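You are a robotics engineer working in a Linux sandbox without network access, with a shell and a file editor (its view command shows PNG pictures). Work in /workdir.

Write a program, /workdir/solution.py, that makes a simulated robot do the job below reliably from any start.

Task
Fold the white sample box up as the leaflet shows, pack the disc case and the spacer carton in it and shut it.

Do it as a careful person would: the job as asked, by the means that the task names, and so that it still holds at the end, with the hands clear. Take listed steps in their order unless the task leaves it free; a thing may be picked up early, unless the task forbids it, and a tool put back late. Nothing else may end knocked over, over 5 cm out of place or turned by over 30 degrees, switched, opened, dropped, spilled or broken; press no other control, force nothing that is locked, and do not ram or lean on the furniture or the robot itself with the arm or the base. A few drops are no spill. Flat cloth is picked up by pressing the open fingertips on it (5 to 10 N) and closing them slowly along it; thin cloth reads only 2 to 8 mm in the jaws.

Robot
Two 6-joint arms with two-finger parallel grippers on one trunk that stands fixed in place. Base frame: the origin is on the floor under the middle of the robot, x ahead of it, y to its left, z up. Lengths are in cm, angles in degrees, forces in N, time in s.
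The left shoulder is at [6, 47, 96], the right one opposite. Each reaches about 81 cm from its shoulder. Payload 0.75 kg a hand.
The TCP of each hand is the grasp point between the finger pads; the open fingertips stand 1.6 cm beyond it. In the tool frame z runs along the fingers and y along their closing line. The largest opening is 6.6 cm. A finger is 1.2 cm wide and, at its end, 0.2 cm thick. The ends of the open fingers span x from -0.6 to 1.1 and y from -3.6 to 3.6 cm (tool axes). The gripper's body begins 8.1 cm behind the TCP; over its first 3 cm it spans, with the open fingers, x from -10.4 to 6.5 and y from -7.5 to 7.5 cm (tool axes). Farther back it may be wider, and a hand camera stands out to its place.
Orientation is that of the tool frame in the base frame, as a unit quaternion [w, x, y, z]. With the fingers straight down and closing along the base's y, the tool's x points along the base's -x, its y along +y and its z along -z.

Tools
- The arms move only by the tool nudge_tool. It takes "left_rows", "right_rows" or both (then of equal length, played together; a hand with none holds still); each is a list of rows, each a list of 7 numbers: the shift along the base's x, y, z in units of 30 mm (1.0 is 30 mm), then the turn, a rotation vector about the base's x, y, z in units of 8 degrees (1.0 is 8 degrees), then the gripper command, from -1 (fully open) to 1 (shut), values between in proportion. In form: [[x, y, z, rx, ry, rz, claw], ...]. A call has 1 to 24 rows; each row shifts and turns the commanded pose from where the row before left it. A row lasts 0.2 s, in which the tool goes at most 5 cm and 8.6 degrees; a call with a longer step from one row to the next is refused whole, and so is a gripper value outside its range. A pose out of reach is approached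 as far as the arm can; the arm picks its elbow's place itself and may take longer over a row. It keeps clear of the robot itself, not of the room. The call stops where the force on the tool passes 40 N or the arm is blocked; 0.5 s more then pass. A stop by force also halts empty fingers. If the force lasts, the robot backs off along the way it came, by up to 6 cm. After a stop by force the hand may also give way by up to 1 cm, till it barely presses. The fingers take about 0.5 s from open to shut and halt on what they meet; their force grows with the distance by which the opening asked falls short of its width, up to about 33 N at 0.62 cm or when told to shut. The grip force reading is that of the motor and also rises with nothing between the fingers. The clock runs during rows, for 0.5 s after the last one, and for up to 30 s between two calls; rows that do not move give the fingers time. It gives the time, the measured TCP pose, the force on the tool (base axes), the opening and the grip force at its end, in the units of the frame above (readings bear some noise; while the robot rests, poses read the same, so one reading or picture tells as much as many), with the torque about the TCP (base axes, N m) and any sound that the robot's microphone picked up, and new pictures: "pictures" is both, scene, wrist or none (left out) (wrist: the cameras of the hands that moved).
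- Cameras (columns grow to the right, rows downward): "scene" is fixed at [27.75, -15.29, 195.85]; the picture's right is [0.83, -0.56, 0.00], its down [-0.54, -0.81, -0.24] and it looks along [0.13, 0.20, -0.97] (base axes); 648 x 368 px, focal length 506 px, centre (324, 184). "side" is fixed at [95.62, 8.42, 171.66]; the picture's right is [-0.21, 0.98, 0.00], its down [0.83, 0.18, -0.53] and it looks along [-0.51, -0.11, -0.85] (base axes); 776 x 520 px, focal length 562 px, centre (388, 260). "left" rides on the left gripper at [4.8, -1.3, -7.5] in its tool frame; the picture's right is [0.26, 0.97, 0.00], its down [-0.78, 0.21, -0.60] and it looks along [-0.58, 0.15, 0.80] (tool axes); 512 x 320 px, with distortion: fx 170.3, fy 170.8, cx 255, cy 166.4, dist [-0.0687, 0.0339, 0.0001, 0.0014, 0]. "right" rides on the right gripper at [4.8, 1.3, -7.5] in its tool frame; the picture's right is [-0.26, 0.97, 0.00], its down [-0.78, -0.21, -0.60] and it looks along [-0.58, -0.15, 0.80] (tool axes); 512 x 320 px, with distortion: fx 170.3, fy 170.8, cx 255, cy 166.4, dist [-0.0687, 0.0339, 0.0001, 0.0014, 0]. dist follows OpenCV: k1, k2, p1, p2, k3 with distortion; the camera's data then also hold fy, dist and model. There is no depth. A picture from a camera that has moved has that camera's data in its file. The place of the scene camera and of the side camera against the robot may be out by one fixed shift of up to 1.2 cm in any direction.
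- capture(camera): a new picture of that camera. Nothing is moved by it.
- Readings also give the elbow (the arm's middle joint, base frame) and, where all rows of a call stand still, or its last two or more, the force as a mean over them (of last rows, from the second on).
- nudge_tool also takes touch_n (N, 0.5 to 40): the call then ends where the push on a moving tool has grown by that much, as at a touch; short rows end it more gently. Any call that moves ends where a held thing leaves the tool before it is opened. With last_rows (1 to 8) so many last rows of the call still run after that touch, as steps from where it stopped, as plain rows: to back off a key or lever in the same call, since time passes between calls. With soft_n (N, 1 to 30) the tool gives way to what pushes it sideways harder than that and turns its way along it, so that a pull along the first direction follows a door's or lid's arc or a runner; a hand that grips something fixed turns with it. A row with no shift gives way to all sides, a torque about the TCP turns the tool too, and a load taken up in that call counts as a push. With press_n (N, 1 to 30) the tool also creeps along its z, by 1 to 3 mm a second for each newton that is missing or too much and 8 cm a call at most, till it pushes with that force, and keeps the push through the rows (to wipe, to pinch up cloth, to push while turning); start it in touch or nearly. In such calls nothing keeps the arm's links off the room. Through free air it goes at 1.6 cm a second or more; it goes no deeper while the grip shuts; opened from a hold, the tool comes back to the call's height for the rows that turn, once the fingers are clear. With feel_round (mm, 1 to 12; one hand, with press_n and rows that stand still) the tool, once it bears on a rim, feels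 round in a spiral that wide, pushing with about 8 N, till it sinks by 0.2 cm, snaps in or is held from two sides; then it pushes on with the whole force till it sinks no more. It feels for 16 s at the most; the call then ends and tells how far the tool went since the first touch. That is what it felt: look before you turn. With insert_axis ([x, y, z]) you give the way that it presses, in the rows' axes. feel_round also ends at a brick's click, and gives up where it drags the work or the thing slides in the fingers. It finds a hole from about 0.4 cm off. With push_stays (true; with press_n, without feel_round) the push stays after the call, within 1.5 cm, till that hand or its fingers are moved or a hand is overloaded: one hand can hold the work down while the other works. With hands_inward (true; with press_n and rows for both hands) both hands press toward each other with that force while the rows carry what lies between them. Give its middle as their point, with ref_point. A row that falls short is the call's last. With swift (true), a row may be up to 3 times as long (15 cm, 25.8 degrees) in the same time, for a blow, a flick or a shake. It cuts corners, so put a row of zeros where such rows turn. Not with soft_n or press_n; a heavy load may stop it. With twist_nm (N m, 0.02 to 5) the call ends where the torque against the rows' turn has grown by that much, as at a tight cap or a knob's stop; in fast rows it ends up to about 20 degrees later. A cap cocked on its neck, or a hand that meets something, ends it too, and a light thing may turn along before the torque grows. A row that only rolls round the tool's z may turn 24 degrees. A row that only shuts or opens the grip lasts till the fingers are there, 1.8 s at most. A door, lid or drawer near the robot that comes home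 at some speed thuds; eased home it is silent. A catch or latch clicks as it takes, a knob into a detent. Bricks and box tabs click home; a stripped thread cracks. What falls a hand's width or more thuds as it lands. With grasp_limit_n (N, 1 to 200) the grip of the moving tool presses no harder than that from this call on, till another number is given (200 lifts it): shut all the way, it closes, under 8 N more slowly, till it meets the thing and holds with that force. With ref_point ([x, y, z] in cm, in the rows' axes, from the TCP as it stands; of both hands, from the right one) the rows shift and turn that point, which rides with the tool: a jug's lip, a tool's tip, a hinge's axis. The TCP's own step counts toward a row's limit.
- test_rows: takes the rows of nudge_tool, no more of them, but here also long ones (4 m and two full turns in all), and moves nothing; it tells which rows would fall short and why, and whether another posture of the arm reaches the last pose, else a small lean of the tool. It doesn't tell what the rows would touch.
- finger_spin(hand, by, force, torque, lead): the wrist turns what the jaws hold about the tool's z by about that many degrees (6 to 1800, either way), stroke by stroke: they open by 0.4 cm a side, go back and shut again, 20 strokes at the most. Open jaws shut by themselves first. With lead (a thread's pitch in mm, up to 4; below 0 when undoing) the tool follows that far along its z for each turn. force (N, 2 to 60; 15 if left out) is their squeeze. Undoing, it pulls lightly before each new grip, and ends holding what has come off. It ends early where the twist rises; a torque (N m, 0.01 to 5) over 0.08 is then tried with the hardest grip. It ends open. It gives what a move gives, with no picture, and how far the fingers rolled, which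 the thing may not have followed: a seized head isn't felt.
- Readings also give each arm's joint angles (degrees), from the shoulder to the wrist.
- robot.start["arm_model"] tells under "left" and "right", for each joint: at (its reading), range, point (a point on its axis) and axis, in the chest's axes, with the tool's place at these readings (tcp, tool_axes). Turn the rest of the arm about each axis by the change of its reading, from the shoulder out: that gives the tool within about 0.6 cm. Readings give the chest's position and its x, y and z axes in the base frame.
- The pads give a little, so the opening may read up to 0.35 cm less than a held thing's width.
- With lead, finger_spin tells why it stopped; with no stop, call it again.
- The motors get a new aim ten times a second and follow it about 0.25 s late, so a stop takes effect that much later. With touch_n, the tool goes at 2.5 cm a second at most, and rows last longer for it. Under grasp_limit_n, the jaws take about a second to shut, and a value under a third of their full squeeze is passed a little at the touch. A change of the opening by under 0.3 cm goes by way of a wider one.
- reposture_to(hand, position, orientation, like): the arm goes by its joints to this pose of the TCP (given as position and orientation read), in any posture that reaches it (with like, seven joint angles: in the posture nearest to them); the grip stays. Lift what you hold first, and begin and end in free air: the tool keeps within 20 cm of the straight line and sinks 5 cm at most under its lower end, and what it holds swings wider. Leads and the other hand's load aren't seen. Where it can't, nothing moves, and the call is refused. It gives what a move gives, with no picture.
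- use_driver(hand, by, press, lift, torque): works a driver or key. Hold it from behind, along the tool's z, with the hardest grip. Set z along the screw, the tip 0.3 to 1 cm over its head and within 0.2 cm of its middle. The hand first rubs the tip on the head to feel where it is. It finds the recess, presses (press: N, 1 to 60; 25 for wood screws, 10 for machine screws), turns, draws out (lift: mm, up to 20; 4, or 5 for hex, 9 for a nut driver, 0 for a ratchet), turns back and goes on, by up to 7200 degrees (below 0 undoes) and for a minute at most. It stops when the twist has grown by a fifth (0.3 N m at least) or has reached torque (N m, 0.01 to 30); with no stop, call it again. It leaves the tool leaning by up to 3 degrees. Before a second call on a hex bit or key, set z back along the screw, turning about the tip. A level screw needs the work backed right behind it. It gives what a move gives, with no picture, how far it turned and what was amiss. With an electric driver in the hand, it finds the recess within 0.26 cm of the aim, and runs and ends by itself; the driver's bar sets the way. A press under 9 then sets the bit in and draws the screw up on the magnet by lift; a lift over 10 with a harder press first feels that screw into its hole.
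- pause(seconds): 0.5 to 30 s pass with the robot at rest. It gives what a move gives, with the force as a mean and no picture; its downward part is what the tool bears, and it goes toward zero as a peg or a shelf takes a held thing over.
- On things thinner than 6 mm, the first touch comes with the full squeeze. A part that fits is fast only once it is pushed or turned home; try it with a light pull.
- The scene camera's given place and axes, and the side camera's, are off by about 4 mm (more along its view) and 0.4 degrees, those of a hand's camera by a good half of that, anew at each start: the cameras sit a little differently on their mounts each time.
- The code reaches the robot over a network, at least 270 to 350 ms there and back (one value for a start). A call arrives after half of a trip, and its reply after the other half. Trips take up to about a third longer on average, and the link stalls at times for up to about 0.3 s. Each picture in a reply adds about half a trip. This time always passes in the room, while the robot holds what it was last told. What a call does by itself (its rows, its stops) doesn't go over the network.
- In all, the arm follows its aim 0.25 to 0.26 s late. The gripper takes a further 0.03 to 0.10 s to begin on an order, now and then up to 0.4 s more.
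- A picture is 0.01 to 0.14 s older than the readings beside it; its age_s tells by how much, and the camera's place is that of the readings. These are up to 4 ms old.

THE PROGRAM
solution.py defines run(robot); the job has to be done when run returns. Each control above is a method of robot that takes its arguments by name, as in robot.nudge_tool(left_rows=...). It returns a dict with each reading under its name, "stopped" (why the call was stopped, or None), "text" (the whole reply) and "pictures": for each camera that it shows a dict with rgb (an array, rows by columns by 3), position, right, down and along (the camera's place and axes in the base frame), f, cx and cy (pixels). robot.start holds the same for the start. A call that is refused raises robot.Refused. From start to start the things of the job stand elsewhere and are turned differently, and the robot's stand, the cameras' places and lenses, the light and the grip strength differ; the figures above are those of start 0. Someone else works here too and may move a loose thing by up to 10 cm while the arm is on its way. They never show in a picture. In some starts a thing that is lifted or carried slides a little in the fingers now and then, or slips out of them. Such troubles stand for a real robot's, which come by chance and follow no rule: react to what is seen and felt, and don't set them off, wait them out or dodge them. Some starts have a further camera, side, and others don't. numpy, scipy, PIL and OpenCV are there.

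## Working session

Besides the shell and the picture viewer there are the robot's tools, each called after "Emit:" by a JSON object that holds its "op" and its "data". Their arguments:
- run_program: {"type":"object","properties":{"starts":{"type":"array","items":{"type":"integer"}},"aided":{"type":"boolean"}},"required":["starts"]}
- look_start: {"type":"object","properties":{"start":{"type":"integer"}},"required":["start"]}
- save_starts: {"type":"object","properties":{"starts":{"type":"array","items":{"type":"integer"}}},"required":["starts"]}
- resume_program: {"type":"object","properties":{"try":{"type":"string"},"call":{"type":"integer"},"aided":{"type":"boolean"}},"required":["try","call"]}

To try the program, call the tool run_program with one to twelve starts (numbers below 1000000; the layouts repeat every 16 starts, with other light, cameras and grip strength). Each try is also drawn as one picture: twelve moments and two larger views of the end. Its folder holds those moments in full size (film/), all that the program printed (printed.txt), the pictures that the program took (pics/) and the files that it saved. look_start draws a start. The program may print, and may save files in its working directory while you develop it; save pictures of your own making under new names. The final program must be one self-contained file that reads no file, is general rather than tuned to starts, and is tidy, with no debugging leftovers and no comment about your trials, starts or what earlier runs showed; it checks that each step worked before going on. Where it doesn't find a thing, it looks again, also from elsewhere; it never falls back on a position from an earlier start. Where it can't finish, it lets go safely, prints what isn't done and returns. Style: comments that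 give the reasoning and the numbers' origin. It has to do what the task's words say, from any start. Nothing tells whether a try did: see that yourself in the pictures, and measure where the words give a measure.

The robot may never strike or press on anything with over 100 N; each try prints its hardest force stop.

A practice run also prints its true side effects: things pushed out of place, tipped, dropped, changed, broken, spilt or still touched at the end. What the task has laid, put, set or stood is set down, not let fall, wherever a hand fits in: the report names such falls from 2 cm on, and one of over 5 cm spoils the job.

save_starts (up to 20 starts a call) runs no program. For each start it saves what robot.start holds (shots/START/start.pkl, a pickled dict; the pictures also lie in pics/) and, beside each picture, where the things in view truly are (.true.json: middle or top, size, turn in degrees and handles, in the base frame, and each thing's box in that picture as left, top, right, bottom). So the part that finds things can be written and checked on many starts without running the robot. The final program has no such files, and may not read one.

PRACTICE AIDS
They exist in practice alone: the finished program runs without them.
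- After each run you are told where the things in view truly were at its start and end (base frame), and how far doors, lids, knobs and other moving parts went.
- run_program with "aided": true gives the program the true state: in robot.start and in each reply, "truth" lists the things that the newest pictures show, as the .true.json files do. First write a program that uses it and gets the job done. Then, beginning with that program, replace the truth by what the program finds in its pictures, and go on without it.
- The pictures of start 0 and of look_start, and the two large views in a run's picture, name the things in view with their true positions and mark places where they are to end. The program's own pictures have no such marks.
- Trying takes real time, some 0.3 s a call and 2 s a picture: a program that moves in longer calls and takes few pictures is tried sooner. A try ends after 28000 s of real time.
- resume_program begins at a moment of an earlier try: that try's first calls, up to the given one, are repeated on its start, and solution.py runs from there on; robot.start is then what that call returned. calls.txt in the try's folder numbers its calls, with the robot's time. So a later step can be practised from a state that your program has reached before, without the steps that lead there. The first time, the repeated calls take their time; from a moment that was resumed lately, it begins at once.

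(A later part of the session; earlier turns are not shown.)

```bash
cd /workdir; cat src/i_fold.py
```

```text
# ---------------------------------------------------------------- folding

PRESS = 24.0     # a planted fingertip holds about half of this sideways


def peak_for(rest):
    """A crease springs back to five eighths of the angle that it was bent to, less 4 degrees. Its
    friction also keeps it at any angle up to 15 degrees short of that."""
    return (rest + 4) / 0.625


class Folder(Finder):
    """The steps that fold the blank."""

    def __init__(self, robot):
        super().__init__(robot)
        self.roles = make_roles()
        self.todo = list(self.roles)
        self.set = {}       # the angles to which flaps have sprung back

    def choose(self, step):
        """Hands and settings for a step. If none will do, the box is moved to where some will."""
        for _ in range(4):
            plan = self.plan(self.roles[step]) or not self.handles() and self.plan(self.roles[step], least=-0.7)
            if plan:
                self.park(*(hand for hand in HANDS if hand not in dict(plan)))
                return plan
            self.relocate([step] + [other for other in self.todo if other != step and other in self.roles])
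        raise Failed("no hand reaches the %s" % step)

    def handles(self):
        return [flap for flap in SIDES + LID_FLAPS if self.tracker.angles()[flap] > 45]

    def find_place(self, steps, pinch):
        """The nearest place to which the box can be drawn and where most of the next steps can be
        done: the boxes on the way there, the hand and the settings of its pinch."""
        B, c = self.tracker.box()
        outline = marks(fold(self.tracker.angles()))[0][::3]
        footing = np.array([(x, y, 0) for x in (-4, 4) for y in (0, 12)])

        def room(box):
            return min(self.clearance(outline @ box[0].T + box[1], 0) - 2, -self.table.distance(footing @ box[0].T + box[1]).max())

        moves = [(x, y, yaw) for x in range(-24, 25, 2) for y in range(-30, 31, 2) for yaw in range(-63, 64, 7)]
        least, best, most = min(0, room((B, c)) - 0.01), None, 0
        for x, y, yaw in sorted(moves, key=lambda m: np.hypot(np.hypot(m[0], m[1]), 0.3 * m[2])):
            end = rot(EZ, yaw) @ B, c + vec(x, y, 0)
            if not (26 < end[1][0] < 56 and abs(end[1][1]) < 25) or room(end) < 0:
                continue
            if not all(self.plan(self.roles[step], end, 1.0) for step in steps[most::-1]):
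                continue
            way = [(rot(EZ, s * yaw) @ B, c + s * vec(x, y, 0)) for s in np.linspace(0, 1, 8)]
            if min(map(room, way)) < least:
                continue
            pinches = []
            for hand in HANDS:
                costs = np.full((len(way), len(pinch.cost)), np.inf)
                for row, box in zip(costs, way):
                    index, cost, _ = self.options(hand, pinch, box, 0, ())
                    row[index] = cost
                pinches.append((costs.max(0).min(), hand, costs.max(0).argmin()))
            cost, hand, index = min(pinches)
            if cost < np.inf:
                best, most = (way, hand, pinch.settings[index]), most + 1
                while most < len(steps) and self.plan(self.roles[steps[most]], end, 1.0):
                    most += 1
                if most == len(steps):
                    break
        self.found = most
        return best

    def relocate(self, steps):
        """Draws the box over the table by one of its upright flaps."""
        place = self.handles() and self.find_place(steps, pinch_role(self.handles(), self.tracker.angles()))
        if not place:
            raise Failed("the box cannot be brought to where a hand reaches the %s" % steps[0])
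        way, hand, settings = place
        self.park(HANDS[hand == "left"])
        p, R = self.pinch(hand, settings)
        self.move(hand, *((c + B @ (p + 0.1 * EZ), B @ R) for B, c in way), step=1)
        self.settle(hand, within=0.3)
        self.note("drawn", hand, self.found)
        self.tracker.put(*way[-1])
        self.unpinch(hand, settings)
        self.measure(hand, {settings[0]: (self.tracker.angles()[settings[0]], 3)}, 1.5)

    def pinch(self, hand, settings):
        angles = self.tracker.angles()
        self.approach(hand, *pinch_pose(settings, angles, 5), 3.5)
        self.go(hand, pinch_pose(settings, angles), (None, None, 0), (), (), (), grasp_limit_n=25)
        if not 0.05 < self.arms[hand].gap < 0.6:
            raise Stopped("the fingers missed the %s" % settings[0])
        return pinch_pose(settings, angles)

    def unpinch(self, hand, settings):
        """Leaves a flap as far folded as it will stay; its friction keeps it where it is left."""
        flap, angles = settings[0], self.tracker.angles()
        if self.set.get(flap, 0) > 75:
            angles[flap] = 89 if flap in SIDES else self.set[flap]
            self.go(hand, (*pinch_pose(settings, angles), None, 0 * EZ), (), step=0.3)
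            self.tracker.expect(flap, angles[flap], 2)
        self.go(hand, (*pinch_pose(settings, angles), 3.5), (), pinch_pose(settings, angles, 5))

    def approach(self, hand, p, R, opening):
        """Takes a hand to a pose in free air by the box, and corrects it by its own camera."""
        if np.linalg.norm(self.local(hand)[0] - p) > 3 or np.trace(self.local(hand)[1].T @ R) < 2.8:
            self.travel(hand, *self.world(p, R)[:2], opening)
        self.go(hand, (p, R, opening))
        self.sight(hand, p, R)

    def sight(self, hand, p, R):
        for _ in range(3):
            self.settle(hand, *self.world(p, R)[:2])
            self.watch(hand)
            if np.linalg.norm(self.local(hand)[0] - p) < 0.35:
                break

    def measure(self, hand, guesses, slid=0.5):
        """Finds the box again, and the angles of hinges given as name: (guess, spread)."""
        self.tracker.disturb(slid, 3 * slid)
        for hinge, (guess, spread) in guesses.items():
            self.tracker.expect(hinge, guess, spread)
        if slid > 0.6:
            self.look("scene")
        view = self.look(hand)
        for hinge, (guess, spread) in guesses.items():
            self.tracker.scan(view, hinge, guess, spread)

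    def bent(self, flap):
        angles = self.tracker.angles()
        return angles[flap] + (angles["top"] if flap == "inner" else 0)

    def plant(self, hand, p, R, force):
        """Sets the fingertips down lightly, and only then presses: near its shoulder an arm is so
        stiff that 3 mm make 15 N. Returns how much higher than expected they have come to stand."""
        self.go(hand, (p, R), (None, None, None, -7 * EZ), step=0.4)
        higher = np.clip(self.local(hand)[0][2] - p[2], -0.6, 0.6)
        self.go(hand, (p + higher * EZ, R, None, -force * EZ), ())
        self.note("planted %.2f" % higher, hand, force)
        return higher

    def level(self, hand, flap, pose, tilt):
        """Rolls the pressed hand until the outer fingertip only just bears on the table. The
        torque about the TCP tells how the load is shared. Returns the tilt that was found."""
        arm, axis = self.arms[hand], self.tracker.box()[0] @ cross(PANELS[flap][2], EZ)
        below = False       # whether the outer tip has been felt to bear
        for _ in range(14):
            outer = 0.5 + 100 * axis @ self.reply[hand + "_moment"] / (PRESS * arm.gap)
            below |= outer > 0.3
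            if below and outer < 0.3 or tilt < -7:
                break
            self.note("level %.2f" % outer, hand, tilt)
            tilt += (0.5 if outer > 0.75 else 0.25) if below else -0.7
            self.go(hand, pose(tilt), ())
        return tilt

    def stroke(self, hand, flap, settings, grip):
        """Plants one fingertip inside the hinge, nips the flap's edge with the other one and rolls
        the hand over the planted tip."""
        arm, (depth, _, inset), angle = self.arms[hand], edge_of(flap), self.bent(flap)
        flat = angle < 6
        inset += 0.85 * (flap == "inner" and not flat)      # now on the front wall, so that both hinges bend
        span = inset + depth * np.cos(np.radians(angle))
        tilt, wide = np.interp(angle, (6, 6.1, 10, 18), (-3, -0.5, 0, 3)), min(OPEN, span + 0.6 + angle / 30)
        grip, higher = np.interp(angle, (6, 25), (grip, 7)), 0.0

        def pose(tilt, gap=wide, lift=0.0):
            return straddle(flap, settings, inset, tilt, gap, lift + higher)[:2]

        self.approach(hand, *pose(tilt, wide, 1.5 + depth * np.sin(np.radians(angle))), wide)
        self.sight(hand, *pose(tilt, wide, 0.8))
        higher = self.plant(hand, *pose(tilt), np.interp(angle, (6, 25), (PRESS, 17)))
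        if flat:
            tilt = self.level(hand, flap, pose, tilt)
        self.go(hand, (None, None, span - 1.5), pose(tilt, (span + wide) / 2), pose(tilt, span), (), (), (),
                grasp_limit_n=5 if flat else grip)
        self.note("shut", hand, span)
        if flat:
            peak, tilt = self.pry(hand, pose, tilt, span, grip)
        else:
            tilt = self.roll_up(hand, pose, tilt)
            peak = tilt + np.degrees(np.arccos(np.clip((arm.gap - inset * np.cos(np.radians(tilt))) / depth, 0, 1))) - 8
        # The flap is let go while the box is still held down, lest its spring push the box away.
        arm.opening = arm.gap
        self.go(hand, (*pose(tilt, arm.gap), None, -9 * EZ), (*pose(tilt, OPEN), OPEN), (None, None, None, 0 * EZ), pose(tilt, OPEN, 1), step=0.4)
        self.go(hand, pose(0, OPEN, 5.5))
        rest = max(angle, 0.625 * peak - 9 * (1 + 0.5 * (flap == "inner")))
        self.measure(hand, {flap: (rest, 8 if flat else 12)}, 1.0 if peak > 90 else 0.4)

    def pry(self, hand, pose, tilt, span, grip):
        """On a flat flap only friction carries the edge. It is scarcest at 14 to 17 degrees, where
        the crease begins to yield, so the hand goes slowly there; what little set a slipped stroke
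        leaves lets the next one get the fingertip under the edge. Returns the angle to which the
        flap has come, and the hand's tilt."""
        gap, peak = min(span, self.arms[hand].gap + 0.1), 0
        if gap > span - 0.7:
            self.go(hand, pose(tilt + 1, gap), pose(tilt + 2.5, gap))
            for tilts in (tilt + np.r_[2.5, 2.5, 4, 6, 8, np.arange(10, 18, 0.7)], (19, 22, 25, 28), (31, 34, 37, 40)):
                self.go(hand, *(pose(t, gap * (1 - 0.05 * (t / 33) ** 2)) for t in tilts), grasp_limit_n=grip)
                self.note("tilt", hand, tilts[-1])
                tilt = tilts[-1]
                if self.reply[hand + "_grip_force"] < 3:
                    break
                peak = 1.2 * tilt
        return peak, tilt

    def roll_up(self, hand, pose, tilt):
        """The edge of a flap that stands ajar slides up the finger once it meets it steeply enough.
        So the jaws shut on as long as they can, and the hand rolls on whenever they stall."""
        arm = self.arms[hand]
        while tilt < 38:
            gap = arm.gap
            if gap < arm.opening + 0.5 and arm.opening > 1.6:
                end = max(1.2, arm.opening - 1.2)
                self.go(hand, *((*pose(tilt, g), g) for g in ((gap + end) / 2, end)), (), ())
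            else:
                tilts = np.linspace(tilt, 40 if gap < 1.8 else min(40, tilt + 9), 12 if gap < 1.8 else 5)[1:]
                self.go(hand, *(pose(t, gap) for t in tilts))
                tilt = tilts[-1]
            self.note("roll", hand, tilt)
        return tilt

    def overbend(self, hand, flap, settings, peak, seconds=8):
        """Plants one fingertip as far inside the hinge as the jaws allow, and with the other one
        presses the standing flap down toward it. The lever is two thirds of that inset, which
        keeps the hand's tilt under 42 degrees."""
        depth, angle = edge_of(flap)[0], self.bent(flap)
        double = flap == "inner"        # its two hinges act like one between them, above the board
        shift, rise, higher = 0.35 * double, 0.35 * double, 0.0
        inset = min(5.0 if double else 5.6, 6.1 - (depth + shift) * np.cos(np.radians(angle)))
        lever, inward = 0.67 * inset - CARD / 2 - rise, -PANELS[flap][2]
        if inset < depth - 0.3:         # the flap's edge would meet the planted finger
            peak = min(peak, 157)

        def pose(tilt, gap, lift=0.0):
            return straddle(flap, settings, inset + shift, tilt, gap, lift + higher)

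        self.approach(hand, *pose(3, OPEN, 6.2))
        self.go(hand, pose(3, OPEN, 0.7))
        higher = self.plant(hand, *pose(3, OPEN)[:2], 18)
        way = []
        for theta in np.radians(np.arange(peak, angle, -6)[::-1]):
            side = CARD / 2 + rise
            x, z = inset + lever * np.cos(theta) + side * np.sin(theta), rise + lever * np.sin(theta) - side * np.cos(theta) - CARD / 2
            help_ = 2 * np.sin(theta) * np.clip((np.degrees(theta) - angle) / 40, 0, 1)
            way.append((*pose(np.degrees(np.arctan2(z, x)), np.hypot(x, z)), help_ * inward - 18 * EZ))
        self.go(hand, *way, (), step=1, grasp_limit_n=200)
        self.note("over", hand, peak)
        self.call("pause", seconds=seconds)
        self.note("held", hand, peak)
        self.go(hand, *((*point[:3], -10 * EZ) for point in way[::-2]), (None, None, None, 0 * EZ), step=1)
        self.go(hand, pose(20, 6.2, 1), pose(3, OPEN, 3), pose(3, OPEN, 6.2), (pose(3, OPEN, 6.5)[0] + 3 * inward,))
        # A side that is laid right over swings its ears outward, as they meet the blank.
        ears = {ear: (np.interp(peak, (140, 165), (0, -35)), 10) for ear in EARS if PANELS[ear][0] == flap}
        self.measure(hand, {flap: (max(angle, 0.625 * peak - 9 * (1 + double)), 6), **ears}, 1.0)

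    def crease(self, flap, goal, within=4):
        """Bends a flap that lies flat until it stays at the angle goal."""
        extra = 0
        for attempt in range(20):
            angle = self.set[flap] = self.bent(flap)
            if angle > goal - within:
                return
            (hand, settings), = self.choose(flap)
            try:
                if angle < 50:
                    self.stroke(hand, flap, settings, (12, 11, 13, 10)[attempt % 4])
                else:
                    self.overbend(hand, flap, settings, min(178, peak_for(goal) + 8 + 12 * (flap == "inner") + extra))
                    extra += min(4, goal - self.bent(flap))
            except Stopped:
                self.withdraw(hand)
                self.measure(hand, {flap: (angle + 10, 15)}, 1.5)
        raise Failed("the %s would not stay folded" % flap)

    def hold(self, hand, p, R, gap):
        """Presses the blank to the table with both fingertips."""
        self.approach(hand, p + HOVER * EZ, R, gap)
        self.go(hand, (p + 0.7 * EZ,))
        self.go(hand, (p,), (None, None, None, -14 * EZ), step=0.4)

    def let_go(self, hand):
        self.go(hand, (None, None, None, 0 * EZ), (self.local(hand)[0] + HOVER * EZ,))

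    def push(self, hand, poses, limit=6.0):
        """Follows poses against a resistance. The arm gives way by up to a centimetre for 3 N, so
        the force that it is missing is added as it goes, up to limit."""
        arm = self.arms[hand]
        for pose in poses:
            J = arm.fk(arm.q)[2][:3]
            miss = (arm.target()[0] - arm.pose()[0]) * [1, 1, 0]
            load = arm.load + 0.7 * np.linalg.solve(J / STIFFNESS @ J.T, miss)
            self.move(hand, (*self.world(*pose)[:3], load * min(1, limit / (np.linalg.norm(load) + 1e-9))), step=1)
            self.note("push", hand, np.linalg.norm(arm.load))

    def fold_ear(self, ear, goal=89):
        """One hand pinches the side and presses it down while the other one pushes the ear round."""
        (hand, R), (holder, settings) = self.choose(ear)
        side, peak = PANELS[ear][0], peak_for(goal) + 6
        if self.in_way(hand, holder, pinch_pose(settings, self.tracker.angles())):
            self.park(hand)
        self.pinch(holder, settings)
        self.go(holder, pinch_pose(settings, {side: HELD}), (None, None, None, -12 * EZ), step=0.3)
        self.tracker.expect(side, HELD, 3)
        for _ in range(3):
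            angle = self.tracker.angles()[ear]
            angle = -62 if angle < 20 else angle - 25
            self.approach(hand, *ear_pose(ear, R, HELD, angle, 3.5))
            self.go(hand, *(ear_pose(ear, R, HELD, a) for a in np.arange(angle, 135, 12)))
            self.push(hand, [ear_pose(ear, R, HELD, peak)] * 3, 3)
            self.go(hand, *((*ear_pose(ear, R, HELD, a), 0 * EZ) for a in np.arange(peak, 62, -15)), ear_pose(ear, R, HELD, 65, 4))
            self.measure(hand, {ear: (goal, 7), side: (HELD, 3)}, 0.2)
            if self.tracker.angles()[ear] > goal - 7:
                break
            peak = min(165, peak + goal - self.tracker.angles()[ear])
        else:
            raise Failed("the %s would not stay folded" % ear)
        self.unpinch(holder, settings)

    def in_way(self, hand, holder, spot):
        arm = self.arms[holder]
        q = arm.ik(*self.world(*spot)[:2])[0] - arm.error
        return between(self.arms[hand].balls(self.arms[hand].q), arm.balls(q)) < 9

    def brace(self, step):
        """Chooses both hands for a step and has the second one hold the floor down."""
        (hand, settings), (holder, spot), *rest = self.choose(step)
        if not self.arms[holder].load.any() or np.linalg.norm(self.local(holder)[0] - spot[0]) > 1 or np.trace(self.local(holder)[1].T @ spot[1]) < 2.9:
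            for each in HANDS:
                if self.arms[each].load.any():
                    self.let_go(each)
            if self.in_way(hand, holder, spot):
                self.park(hand)
            self.hold(holder, *spot)
        return hand, settings, *rest

    def raise_front(self):
        """Lifts the front wall by the inner wall, so that it stays ajar and a fingertip gets under it."""
        hand, settings = self.brace("raise")
        angle = self.tracker.angles()["front"]
        self.approach(hand, *front_pinch(settings, angle, 4.5)[:2], 4)
        self.go(hand, (*front_pinch(settings, angle)[:2], 4), (None, None, 0), (), (), (), grasp_limit_n=20)
        self.note("pinched", hand, 0)
        self.go(hand, *(front_pinch(settings, a) for a in np.linspace(angle, 42, 8)), step=0.5)
        self.note("raised", hand, 50)
        self.call("pause", seconds=4)
        self.go(hand, *(front_pinch(settings, a) for a in (34, 26, 18)), (None, None, 4), (), (*front_pinch(settings, 18, 4.5)[:2], OPEN))
        self.measure(hand, {"front": (20, 5), "inner": (self.tracker.angles()["inner"] - 5, 5)}, 0.2)

    def lock_front(self):
        """Raises the front wall with the outer finger, then rolls the inner wall over the ears
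        with the inner finger and squeezes its tabs into the slots."""
        hand, settings, (helper, (top, R)) = self.brace("front")
        clicks = self.clicks
        angle = self.tracker.angles()["front"]
        u, z = spoke(5.9, angle)
        self.approach(hand, *front_pose(settings, u + 1.2, z + HOVER, 32, OPEN))
        self.go(hand, front_pose(settings, u + 1.2, max(z - 0.8, 0.5), 32, OPEN))
        self.settle(hand)
        self.note("beside", hand, 0)
        self.go(hand, *(front_lift(settings, a) for a in np.arange(angle - 5, 70, 6)), step=0.7, grasp_limit_n=25)
        self.note("lift", hand, 70)
        self.push(hand, [front_lift(settings, a) for a in (76, 82, 84, 84)], 4)
        self.push(hand, [front_roll(settings, a) for a in (70, 85, 100, 110, 120, 130, 140, 150, 160, 170, 180)], 4)
        self.go(hand, (None, None, 0), (), (), ())
        self.note("squeezed", hand, 0)
        for hinge, angle in (("front", 90), ("top", 55), ("inner", 124)):
            self.tracker.expect(hinge, angle, 1)
        self.let_go(helper)
        self.approach(helper, top + 3.5 * EZ, R, 0)
        self.go(helper, (top + 0.8 * EZ,))
        self.go(helper, (top,))
        # The inner wall only slides down while the jaws ease off. A light press brings its tabs
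        # to the floor, the squeeze then draws them over the slots, and a hard press snaps them in.
        for press in (27, 30, 32):
            self.go(helper, (None, None, None, -15 * EZ), (), step=0.3)
            self.go(hand, (None, None, 1.02), (), (), (None, None, 1.35), ())
            self.note("open", hand, 1.35)
            self.arms[hand].goal = self.arms[hand].q.copy()
            self.go(hand, (front_roll(settings, 180)[0], None, 1.35), (None, None, 0), (), (), (), grasp_limit_n=200)
            self.note("squeezed", hand, 0)
            self.go(helper, (None, None, None, -press * EZ), ())
            self.note("pressed", helper, press)
            self.go(hand, (None, None, 1.02), (), (), (None, None, 1.35), ())
            self.note("open", hand, 1.35)
            if self.clicks > clicks:
                break
        self.go(hand, (None, None, 0), (), (), (), (None, None, 1.02), (), (), (None, None, 1.35), ())     # for the second tab
        self.let_go(helper)
        p, R, _ = front_roll(settings, 180)
        self.go(hand, (p, R, None, 0 * EZ), (p, R, 2.6), (), (p + 6 * EZ,), (None, None, OPEN))
        if self.clicks == clicks:
            self.measure(hand, {"front": (52, 8), "top": (30, 8), "inner": (88, 8)}, 0.6)
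            raise Stopped("the front wall's tabs have not clicked home")
        for hinge in ("front", "top", "inner", *SIDES, *EARS[2:]):
            self.tracker.expect(hinge, 90, 0.7)
        self.measure(hand, {}, 0.6)
```

```bash
cd /workdir; cat src/j_pack.py src/k_job.py
```

```text
# ---------------------------------------------------------------- packing

# Grips, as the hand's lean, its distance from the item's middle and its roll. Only the upright ones fit
# between the box's walls; the others reach up to 9 cm farther.
UPRIGHT = [(lean, 0, 0) for lean in (0, 10, -10, 18, -18, 25, -25, 30)]
EASY, PACKING = grasp_role(UPRIGHT[:-1], {}), grasp_role(UPRIGHT, {})
FETCHING = grasp_role([(lean, off, roll) for lean in (0, 14, -14, 26, -26, 38, -38, -46) for off in (0, 2, 3.8)
                       for roll in (0, -10, 10) if abs(lean) > 20 or not off], {})


class Packer(Folder):
    """The steps that fill the box and shut it."""

    def __init__(self, robot):
        super().__init__(robot)
        self.todo[-1:-1] = [item.name for item in self.items]
        self.stowed = set()
        self.carried = None

    def raise_back(self):
        hand, settings = self.brace("back")
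        self.approach(hand, *lid_pinch(settings, 0, 5), 3.5)
        self.go(hand, lid_pinch(settings, 0), (None, None, 0), (), (), (), grasp_limit_n=14)
        self.note("pinched", hand, 0)
        if not 0.05 < self.arms[hand].gap < 0.6:
            raise Stopped("the fingers missed the %s" % settings[0])
        for totals in np.split(np.linspace(0, LID_UP, 18), 3):
            self.go(hand, *(lid_pinch(settings, total) for total in totals), step=1)
            self.note("lid", hand, totals[-1])
        self.call("pause", seconds=3)
        self.go(hand, *(lid_pinch(settings, total) for total in np.linspace(LID_UP, 38, 8)), (None, None, 3), (), lid_pinch(settings, 38, 5), step=1.5)
        self.let_go(HANDS[hand == "left"])
        if self.see_lid() < LID_LOW - 10:
            raise Stopped("the back wall has not stayed up")

    def see_lid(self):
        """The lid may lie flat, stand raised, have sprung back, stand on its tuck or be shut. While
        the spacer's colour shows in the box, it is not shut."""
        cases = [{"back": back, "lid": lid} for back, lid in ((0, 0), (LID_LOW, 2), (40, 25), (52, 53), (72, 62), (90, 90))]
        for hands in ((), HANDS):       # once for the hands to get away, and once with a free view
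            self.park(*hands)
            view, (B, c) = self.picture("scene"), self.tracker.box()
            within = view.pixels(np.mgrid[-7:7:40j, -7:1:20j, 2:3].reshape(3, -1).T @ B.T + c)
            self.tracker.disturb(0.5, 1.5)
            self.tracker.best_case(view, cases[:-1] if view.sample(tints(view)["yellow"], within).mean() > 0.012 else cases, 4)
        self.note("lid seen %.0f %.0f" % (self.tracker.angles()["back"], self.tracker.angles()["lid"]), "left", 0)
        return self.tracker.angles()["back"] + self.tracker.angles()["lid"]

    def grasps(self, item, hand, role, ground=None, least=0.0):
        """For each grip with which this hand reaches the item, the cost and the settings."""
        (B, c), found = self.tracker.box(), {}
        walls = standing(self.tracker.angles()) @ B.T + c
        for index, cost, balls in zip(*self.options(hand, role, ground or item.ground(), least, [item.name])):
            if (cdist(balls[-1], walls).min(1, initial=99) > RADII).all():
                found.setdefault(role.settings[index][0], (cost, role.settings[index]))
        return found

    def rim(self, item, ground):
        return border(item.size / 2, 2) @ ground[0].T + ground[1]

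    def fits(self, item, ground):
        """Whether an item can lie there, on the table and with room for the fingers."""
        rim, placed = self.rim(item, ground), self.tracker.placed()
        blank = np.vstack([marks(placed)[0][::3], *(R @ vec(*PANELS[name][3].mean(0), 0) + t for name, (R, t) in placed.items())])
        return (self.table.distance(rim).max() < -1 and self.clearance(rim + EZ, 0, [item.name]) > 2
                and cdist(rim[:, :2], blank[:, :2]).min() > 2.8)

    def aside(self, item, ground):
        """How far an item would lie from the blank if that lay where both hands reach it best."""
        lid = np.sign(self.tracker.box()[0][1, 1])
        return Solid.block((28, 56, 50), vec(42, 7 * lid, TABLE)).distance(self.rim(item, ground)).min()

    def find_stowage(self, item):
        """Hand, settings there and here, and the place that is most out of the way."""
        options = {hand: self.grasps(item, hand, FETCHING) for hand in HANDS}
        hands, far = [hand for hand in HANDS if options[hand]], 8 if "front" in self.todo else 0
        grounds = [(rot(EZ, yaw), c) for c in self.on_table(2, -3) for yaw in range(0, 180, 15)
                   if any(np.linalg.norm(c - self.arms[hand].shoulder) < 72 for hand in hands)]
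        for ground in sorted(grounds, key=lambda g: 0.05 * np.linalg.norm(g[1] - item.c) - min(far, self.aside(item, g))):
            for hand in hands:
                if self.grasps(item, hand, EASY, ground, 1.0) and self.fits(item, ground):
                    there = self.grasps(item, hand, FETCHING, ground, 0.5)
                    grips = sorted(there.keys() & options[hand].keys(), key=lambda g: there[g][0] + options[hand][g][0])
                    if grips:
                        return hand, options[hand][grips[0]][1], there[grips[0]][1], ground
        return None

    def find_rake(self, item):
        """The hand and its way for the shortest pull after which the item can be gripped."""
        B, c = item.ground()
        for pull in (4, 7, 10, 13):
            for out in (EY, -EY, EX, -EX):
                end = B, c - pull * B @ out
                if self.fits(item, end) and any(self.grasps(item, hand, FETCHING, end, 1.0) for hand in HANDS):
                    plan = self.plan([rake_role(item.size, out)], (B, c), ignore=[item.name])
                    if plan:
                        return plan[0]
        return None

    def clear(self, items):
        """Moves one of these items to where it is out of the way and easy to pick, or at least
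        rakes it to where it can be gripped."""
        for item in items:
            stowage = self.find_stowage(item)
            if stowage:
                hand, here, there, ground = stowage
                self.pick(hand, item, here)
                self.place(hand, item, there, lambda: ground, 4)
                return self.stowed.add(item.name)
        for item in items:
            rake = self.find_rake(item)
            if rake:
                return self.rake(item, *rake)
        raise Failed("no hand reaches the %s" % items[0].name)

    def reach(self, hand, item, p, R, opening):
        """Takes a hand to a pose given in the item's frame, and corrects it by its own camera."""
        def pose():
            B, c = item.ground()
            return B @ p + c, B @ R

        if np.linalg.norm(self.arms[hand].pose()[0] - pose()[0]) > 3:
            self.park(HANDS[hand == "left"])
            self.travel(hand, *pose(), opening)
        self.settle(hand, *pose())
        self.locate(hand, item)

    def rake(self, item, hand, settings):
        p, R, out = settings
        self.reach(hand, item, p + 3 * EZ, R, 0.0)
        B, c = item.ground()
        p, out = B @ p + c, B @ out
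        self.settle(hand, p + EZ, B @ R)
        self.move(hand, (p,), (None, None, None, -8 * EZ), (p - 4.5 * out, None, None, -8 * EZ - 2 * out),
                  (None, None, None, 0 * EZ), (p - 4.2 * out + 4 * EZ,), step=0.5)
        self.park(hand)
        self.seek_item(item)

    def pick(self, hand, item, settings):
        arm = self.arms[hand]

        def pose(lift):
            (B, c), (p, R) = item.ground(), grasp_pose(settings, lift)
            return B @ p + c, B @ R

        for lift in (4, 2.3):
            self.reach(hand, item, *grasp_pose(settings, lift), OPEN)
        self.settle(hand, *pose(2.3))
        self.move(hand, pose(0), step=0.7)
        self.note("down", hand, 0)
        self.move(hand, (None, None, item.size[1] - 1), (), (), (), (), grasp_limit_n=25)
        self.note("gripped", hand, 0)
        if abs(arm.gap - item.size[1]) > 0.5:
            raise Stopped("the fingers missed the %s" % item.name)
        item.attach(arm)
        origin = item.ground()
        self.carried = hand, item, settings, lambda: origin, 4      # how to put it back
        self.solids.pop(item.name, None)
        self.move(hand, pose(3), step=1)

    def place(self, hand, item, settings, ground, height):
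        """Sets a held item down from that height. ground tells the axes and the point on which
        it is to lie; the item may have slid in the fingers, so it is looked at first."""
        arm = self.arms[hand]

        def pose(lift, off=0):
            (B, c), (p, R) = ground(), grasp_pose(settings, lift)
            return B @ p + c - off, B @ R

        self.travel(hand, *pose(height))
        for _ in range(2):
            self.settle(hand, *pose(height))
            view = self.watch(hand)
        item.follow(arm)
        share = item.fit(view, np.r_[0.6, 0.6, 0.4, np.radians((5, 5, 5))])
        self.note("in hand %.2f" % share, hand, 0)
        off = (item.c - arm.pose()[0] + pose(0)[0] - ground()[1]) * [1, 1, 0]
        item.attach(arm)
        self.settle(hand, *pose(height, off))
        self.move(hand, pose(0.7, off), step=1)
        arm.held, self.carried = np.zeros((0, 3)), None
        self.move(hand, pose(0, off), (None, None, None, -5 * EZ), step=0.3)
        self.note("set", hand, 0)
        self.move(hand, (None, None, item.size[1] + 0.8, 0 * EZ), (), (), pose(3, off), pose(height + 0.5, off), step=1.2)
        item.R, item.c = ground()[0], ground()[1] + item.size[2] / 2 * EZ
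        self.locate(hand, item)

    def pack(self, item):
        for _ in range(10):
            options = {hand: self.grasps(item, hand, PACKING) for hand in HANDS}
            if any(options.values()):
                break
            self.clear([item] + [other for other in self.loose if other is not item and other.name not in self.stowed])
        else:
            raise Failed("no hand reaches the %s" % item.name)
        hand = min(HANDS, key=lambda h: min(options[h].values(), default=(np.inf,))[0])
        self.roles[item.name] = [grasp_role(options[hand], self.tracker.angles(), item.spot, 6.3, [hand])]
        (hand, settings), = self.choose(item.name)
        self.pick(hand, item, options[hand][settings[0]][1])
        self.place(hand, item, settings, lambda: (self.tracker.box()[0], self.world(item.spot)[0]), 6.3)
        if np.linalg.norm(item.ground()[1] - self.world(item.spot)[0]) > 1.5:
            raise Stopped("the %s lies amiss" % item.name)
        self.loose.remove(item)
        del self.solids[item.name]

    def shut(self):
        """One hand steadies the box while the other one swings the lid over until the tuck stands on
        the front wall. The first hand then pushes the tuck off the wall, and the lid goes home."""
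        hand, settings = self.brace("lid")
        helper = HANDS[hand == "left"]
        spot = self.arms[helper].target()
        B, c = self.tracker.box()
        x, R = ((spot[0] - c) @ B)[0], B.T @ spot[1]
        angles = self.tracker.angles()
        total = max(LID_LOW - 2, min(70, angles["back"] + angles["lid"] - 20))

        def tucking(y, z=6.5):
            return vec(x, y - 0.48 * abs(R[1, 0]), z), R, 0.0

        self.approach(hand, *lid_push(settings, total, 2))
        self.go(hand, *(lid_push(settings, t) for t in np.arange(total, 143, 3)), lid_push(settings, 143), step=1.2)
        self.note("over", hand, 143)
        self.go(helper, (None, None, None, 0 * EZ), tucking(-9, 7.2), tucking(-11.5, 7.2), step=1)
        self.go(hand, *(lid_push(settings, t) for t in (148, 153, 158, 162)), step=0.6)
        self.note("hover", hand, 162)
        self.go(helper, tucking(-9.8, 7.2), step=0.5)
        self.settle(helper, within=0.2)
        self.note("near", helper, 162)
        self.push(helper, [tucking(y, 7.2) for y in (-8.6, -8, -7.5, -7.5)], 5)
        self.go(hand, lid_push(settings, 165), step=0.3)
        self.note("down", hand, 165)
        self.push(helper, [tucking(-7.7, 6.6)], 5)
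        self.go(hand, lid_push(settings, 168.5), step=0.3)
        self.note("in", hand, 168.5)
        self.go(helper, (*tucking(-11.5, 6.8), 0 * EZ), step=1)
        self.note("left", hand, 168.5)
        self.go(hand, lid_push(settings, 180), (None, None, None, -10 * EZ), (), step=0.4)
        self.note("pressed", hand, 0)
        self.let_go(helper)
        self.let_go(hand)
        if self.see_lid() < 170:
            raise Stopped("the lid has not stayed shut")

# ---------------------------------------------------------------- the job

class Job(Packer):
    """Takes the steps in turn, and takes a step again if something stopped it."""

    def tidy(self):
        """Clears the items out of the place where the blank is folded."""
        for _ in range(5 * ("front" in self.todo)):
            items = [item for item in self.loose if item.name not in self.stowed and self.aside(item, item.ground()) < 2]
            if items:
                self.clear(items)

    def next_step(self):
        """The box can be moved only by a flap that stands, so any flap in reach may come first."""
        if self.handles():
            return self.todo[0]
        # The box creeps a little under the strokes, so a flap with reach to spare is better.
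        for flaps, spare in ((SIDES, 2), (SIDES, 0.7), (LID_FLAPS, 1), (SIDES + LID_FLAPS, 0), (SIDES + LID_FLAPS, -0.7)):
            for flap in flaps:
                if self.plan(self.roles[flap], least=spare):
                    return flap
        raise Failed("no hand reaches a flap of the box")

    def glance(self):
        """Someone may have moved an item."""
        view = self.picture("scene")
        for item in self.loose:
            before = item.c
            if self.spot_item(view, item) and np.linalg.norm(item.c - before) > 3:
                self.stowed.discard(item.name)

    def perform(self, step):
        # The front wall locks only between upright sides. The tuck has to meet the front wall
        # from outside, so it stays short of square.
        goals = {**dict.fromkeys(SIDES, (94, 4)), "inner": (90, 4), **dict.fromkeys(LID_FLAPS, (92, 4)), "tuck": (80, 3)}
        if step in goals:
            self.crease(step, *goals[step])
        elif step in EARS:
            self.fold_ear(step)
        elif step in ("raise", "front", "back", "lid"):
            {"raise": self.raise_front, "front": self.lock_front, "back": self.raise_back, "lid": self.shut}[step]()
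        else:
            self.pack(next(item for item in self.items if item.name == step))

    def free_hands(self):
        """Puts back what a hand still carries, and lifts the hands off the work. Returns those."""
        if self.carried and self.arms[self.carried[0]].grips():
            with suppress(Stopped):
                self.place(*self.carried)
        self.carried = None
        low = [hand for hand, arm in self.arms.items() if arm.pose()[0][2] < TABLE + 22]
        for arm in self.arms.values():
            arm.held = np.zeros((0, 3))
        for hand in sorted(low, key=lambda h: self.arms[h].load[2], reverse=True):
            with suppress(Stopped):
                self.withdraw(hand)
        return low

    def recover(self, step):
        """After a stop, nothing is taken for granted that the step may have changed."""
        hinges = {"raise": ("front", "inner"), "front": ("front", "top", "inner"), "back": (), "lid": ()}
        hinges = hinges.get(step, chain(step) if step in EARS else [step] * (step in HINGES))
        guesses = {hinge: (self.tracker.angles()[hinge], 12) for hinge in hinges}
        for hand in sorted(self.free_hands(), key=lambda h: np.linalg.norm(self.local(h)[0]))[:1]:
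            if guesses:
                self.measure(hand, guesses, 1.0)
        if step in ("back", "lid"):
            self.see_lid()
        self.park(*HANDS)
        self.tracker.disturb(0.5, 1.5)
        self.look("scene")
        if self.fit[0] < 0.75:
            self.seek("box", self.spot_box_nearby)
        for item in self.loose:
            self.seek_item(item)

    def work(self):
        stops = 0
        while self.todo:
            step = None
            try:
                if stops:
                    self.recover(stopped_at)
                self.glance()
                self.tidy()
                step = self.next_step()
                self.perform(step)
                self.todo.remove(step)
                stops = 0
            except Failed as stop:
                self.note("STOP " + str(stop), "left", stops)
                stops, stopped_at = stops + 1, step
                if stops > 5:
                    raise
        self.park(*HANDS)


def run(robot):
    job = Job(robot)
    try:
        job.survey()
        job.work()
    except (Failed, robot.Refused) as failure:
        with suppress(Failed, robot.Refused):
            job.free_hands()
            job.park(*HANDS)
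        print("Not done, because %s: %s" % (failure, ", ".join(job.todo)))
```

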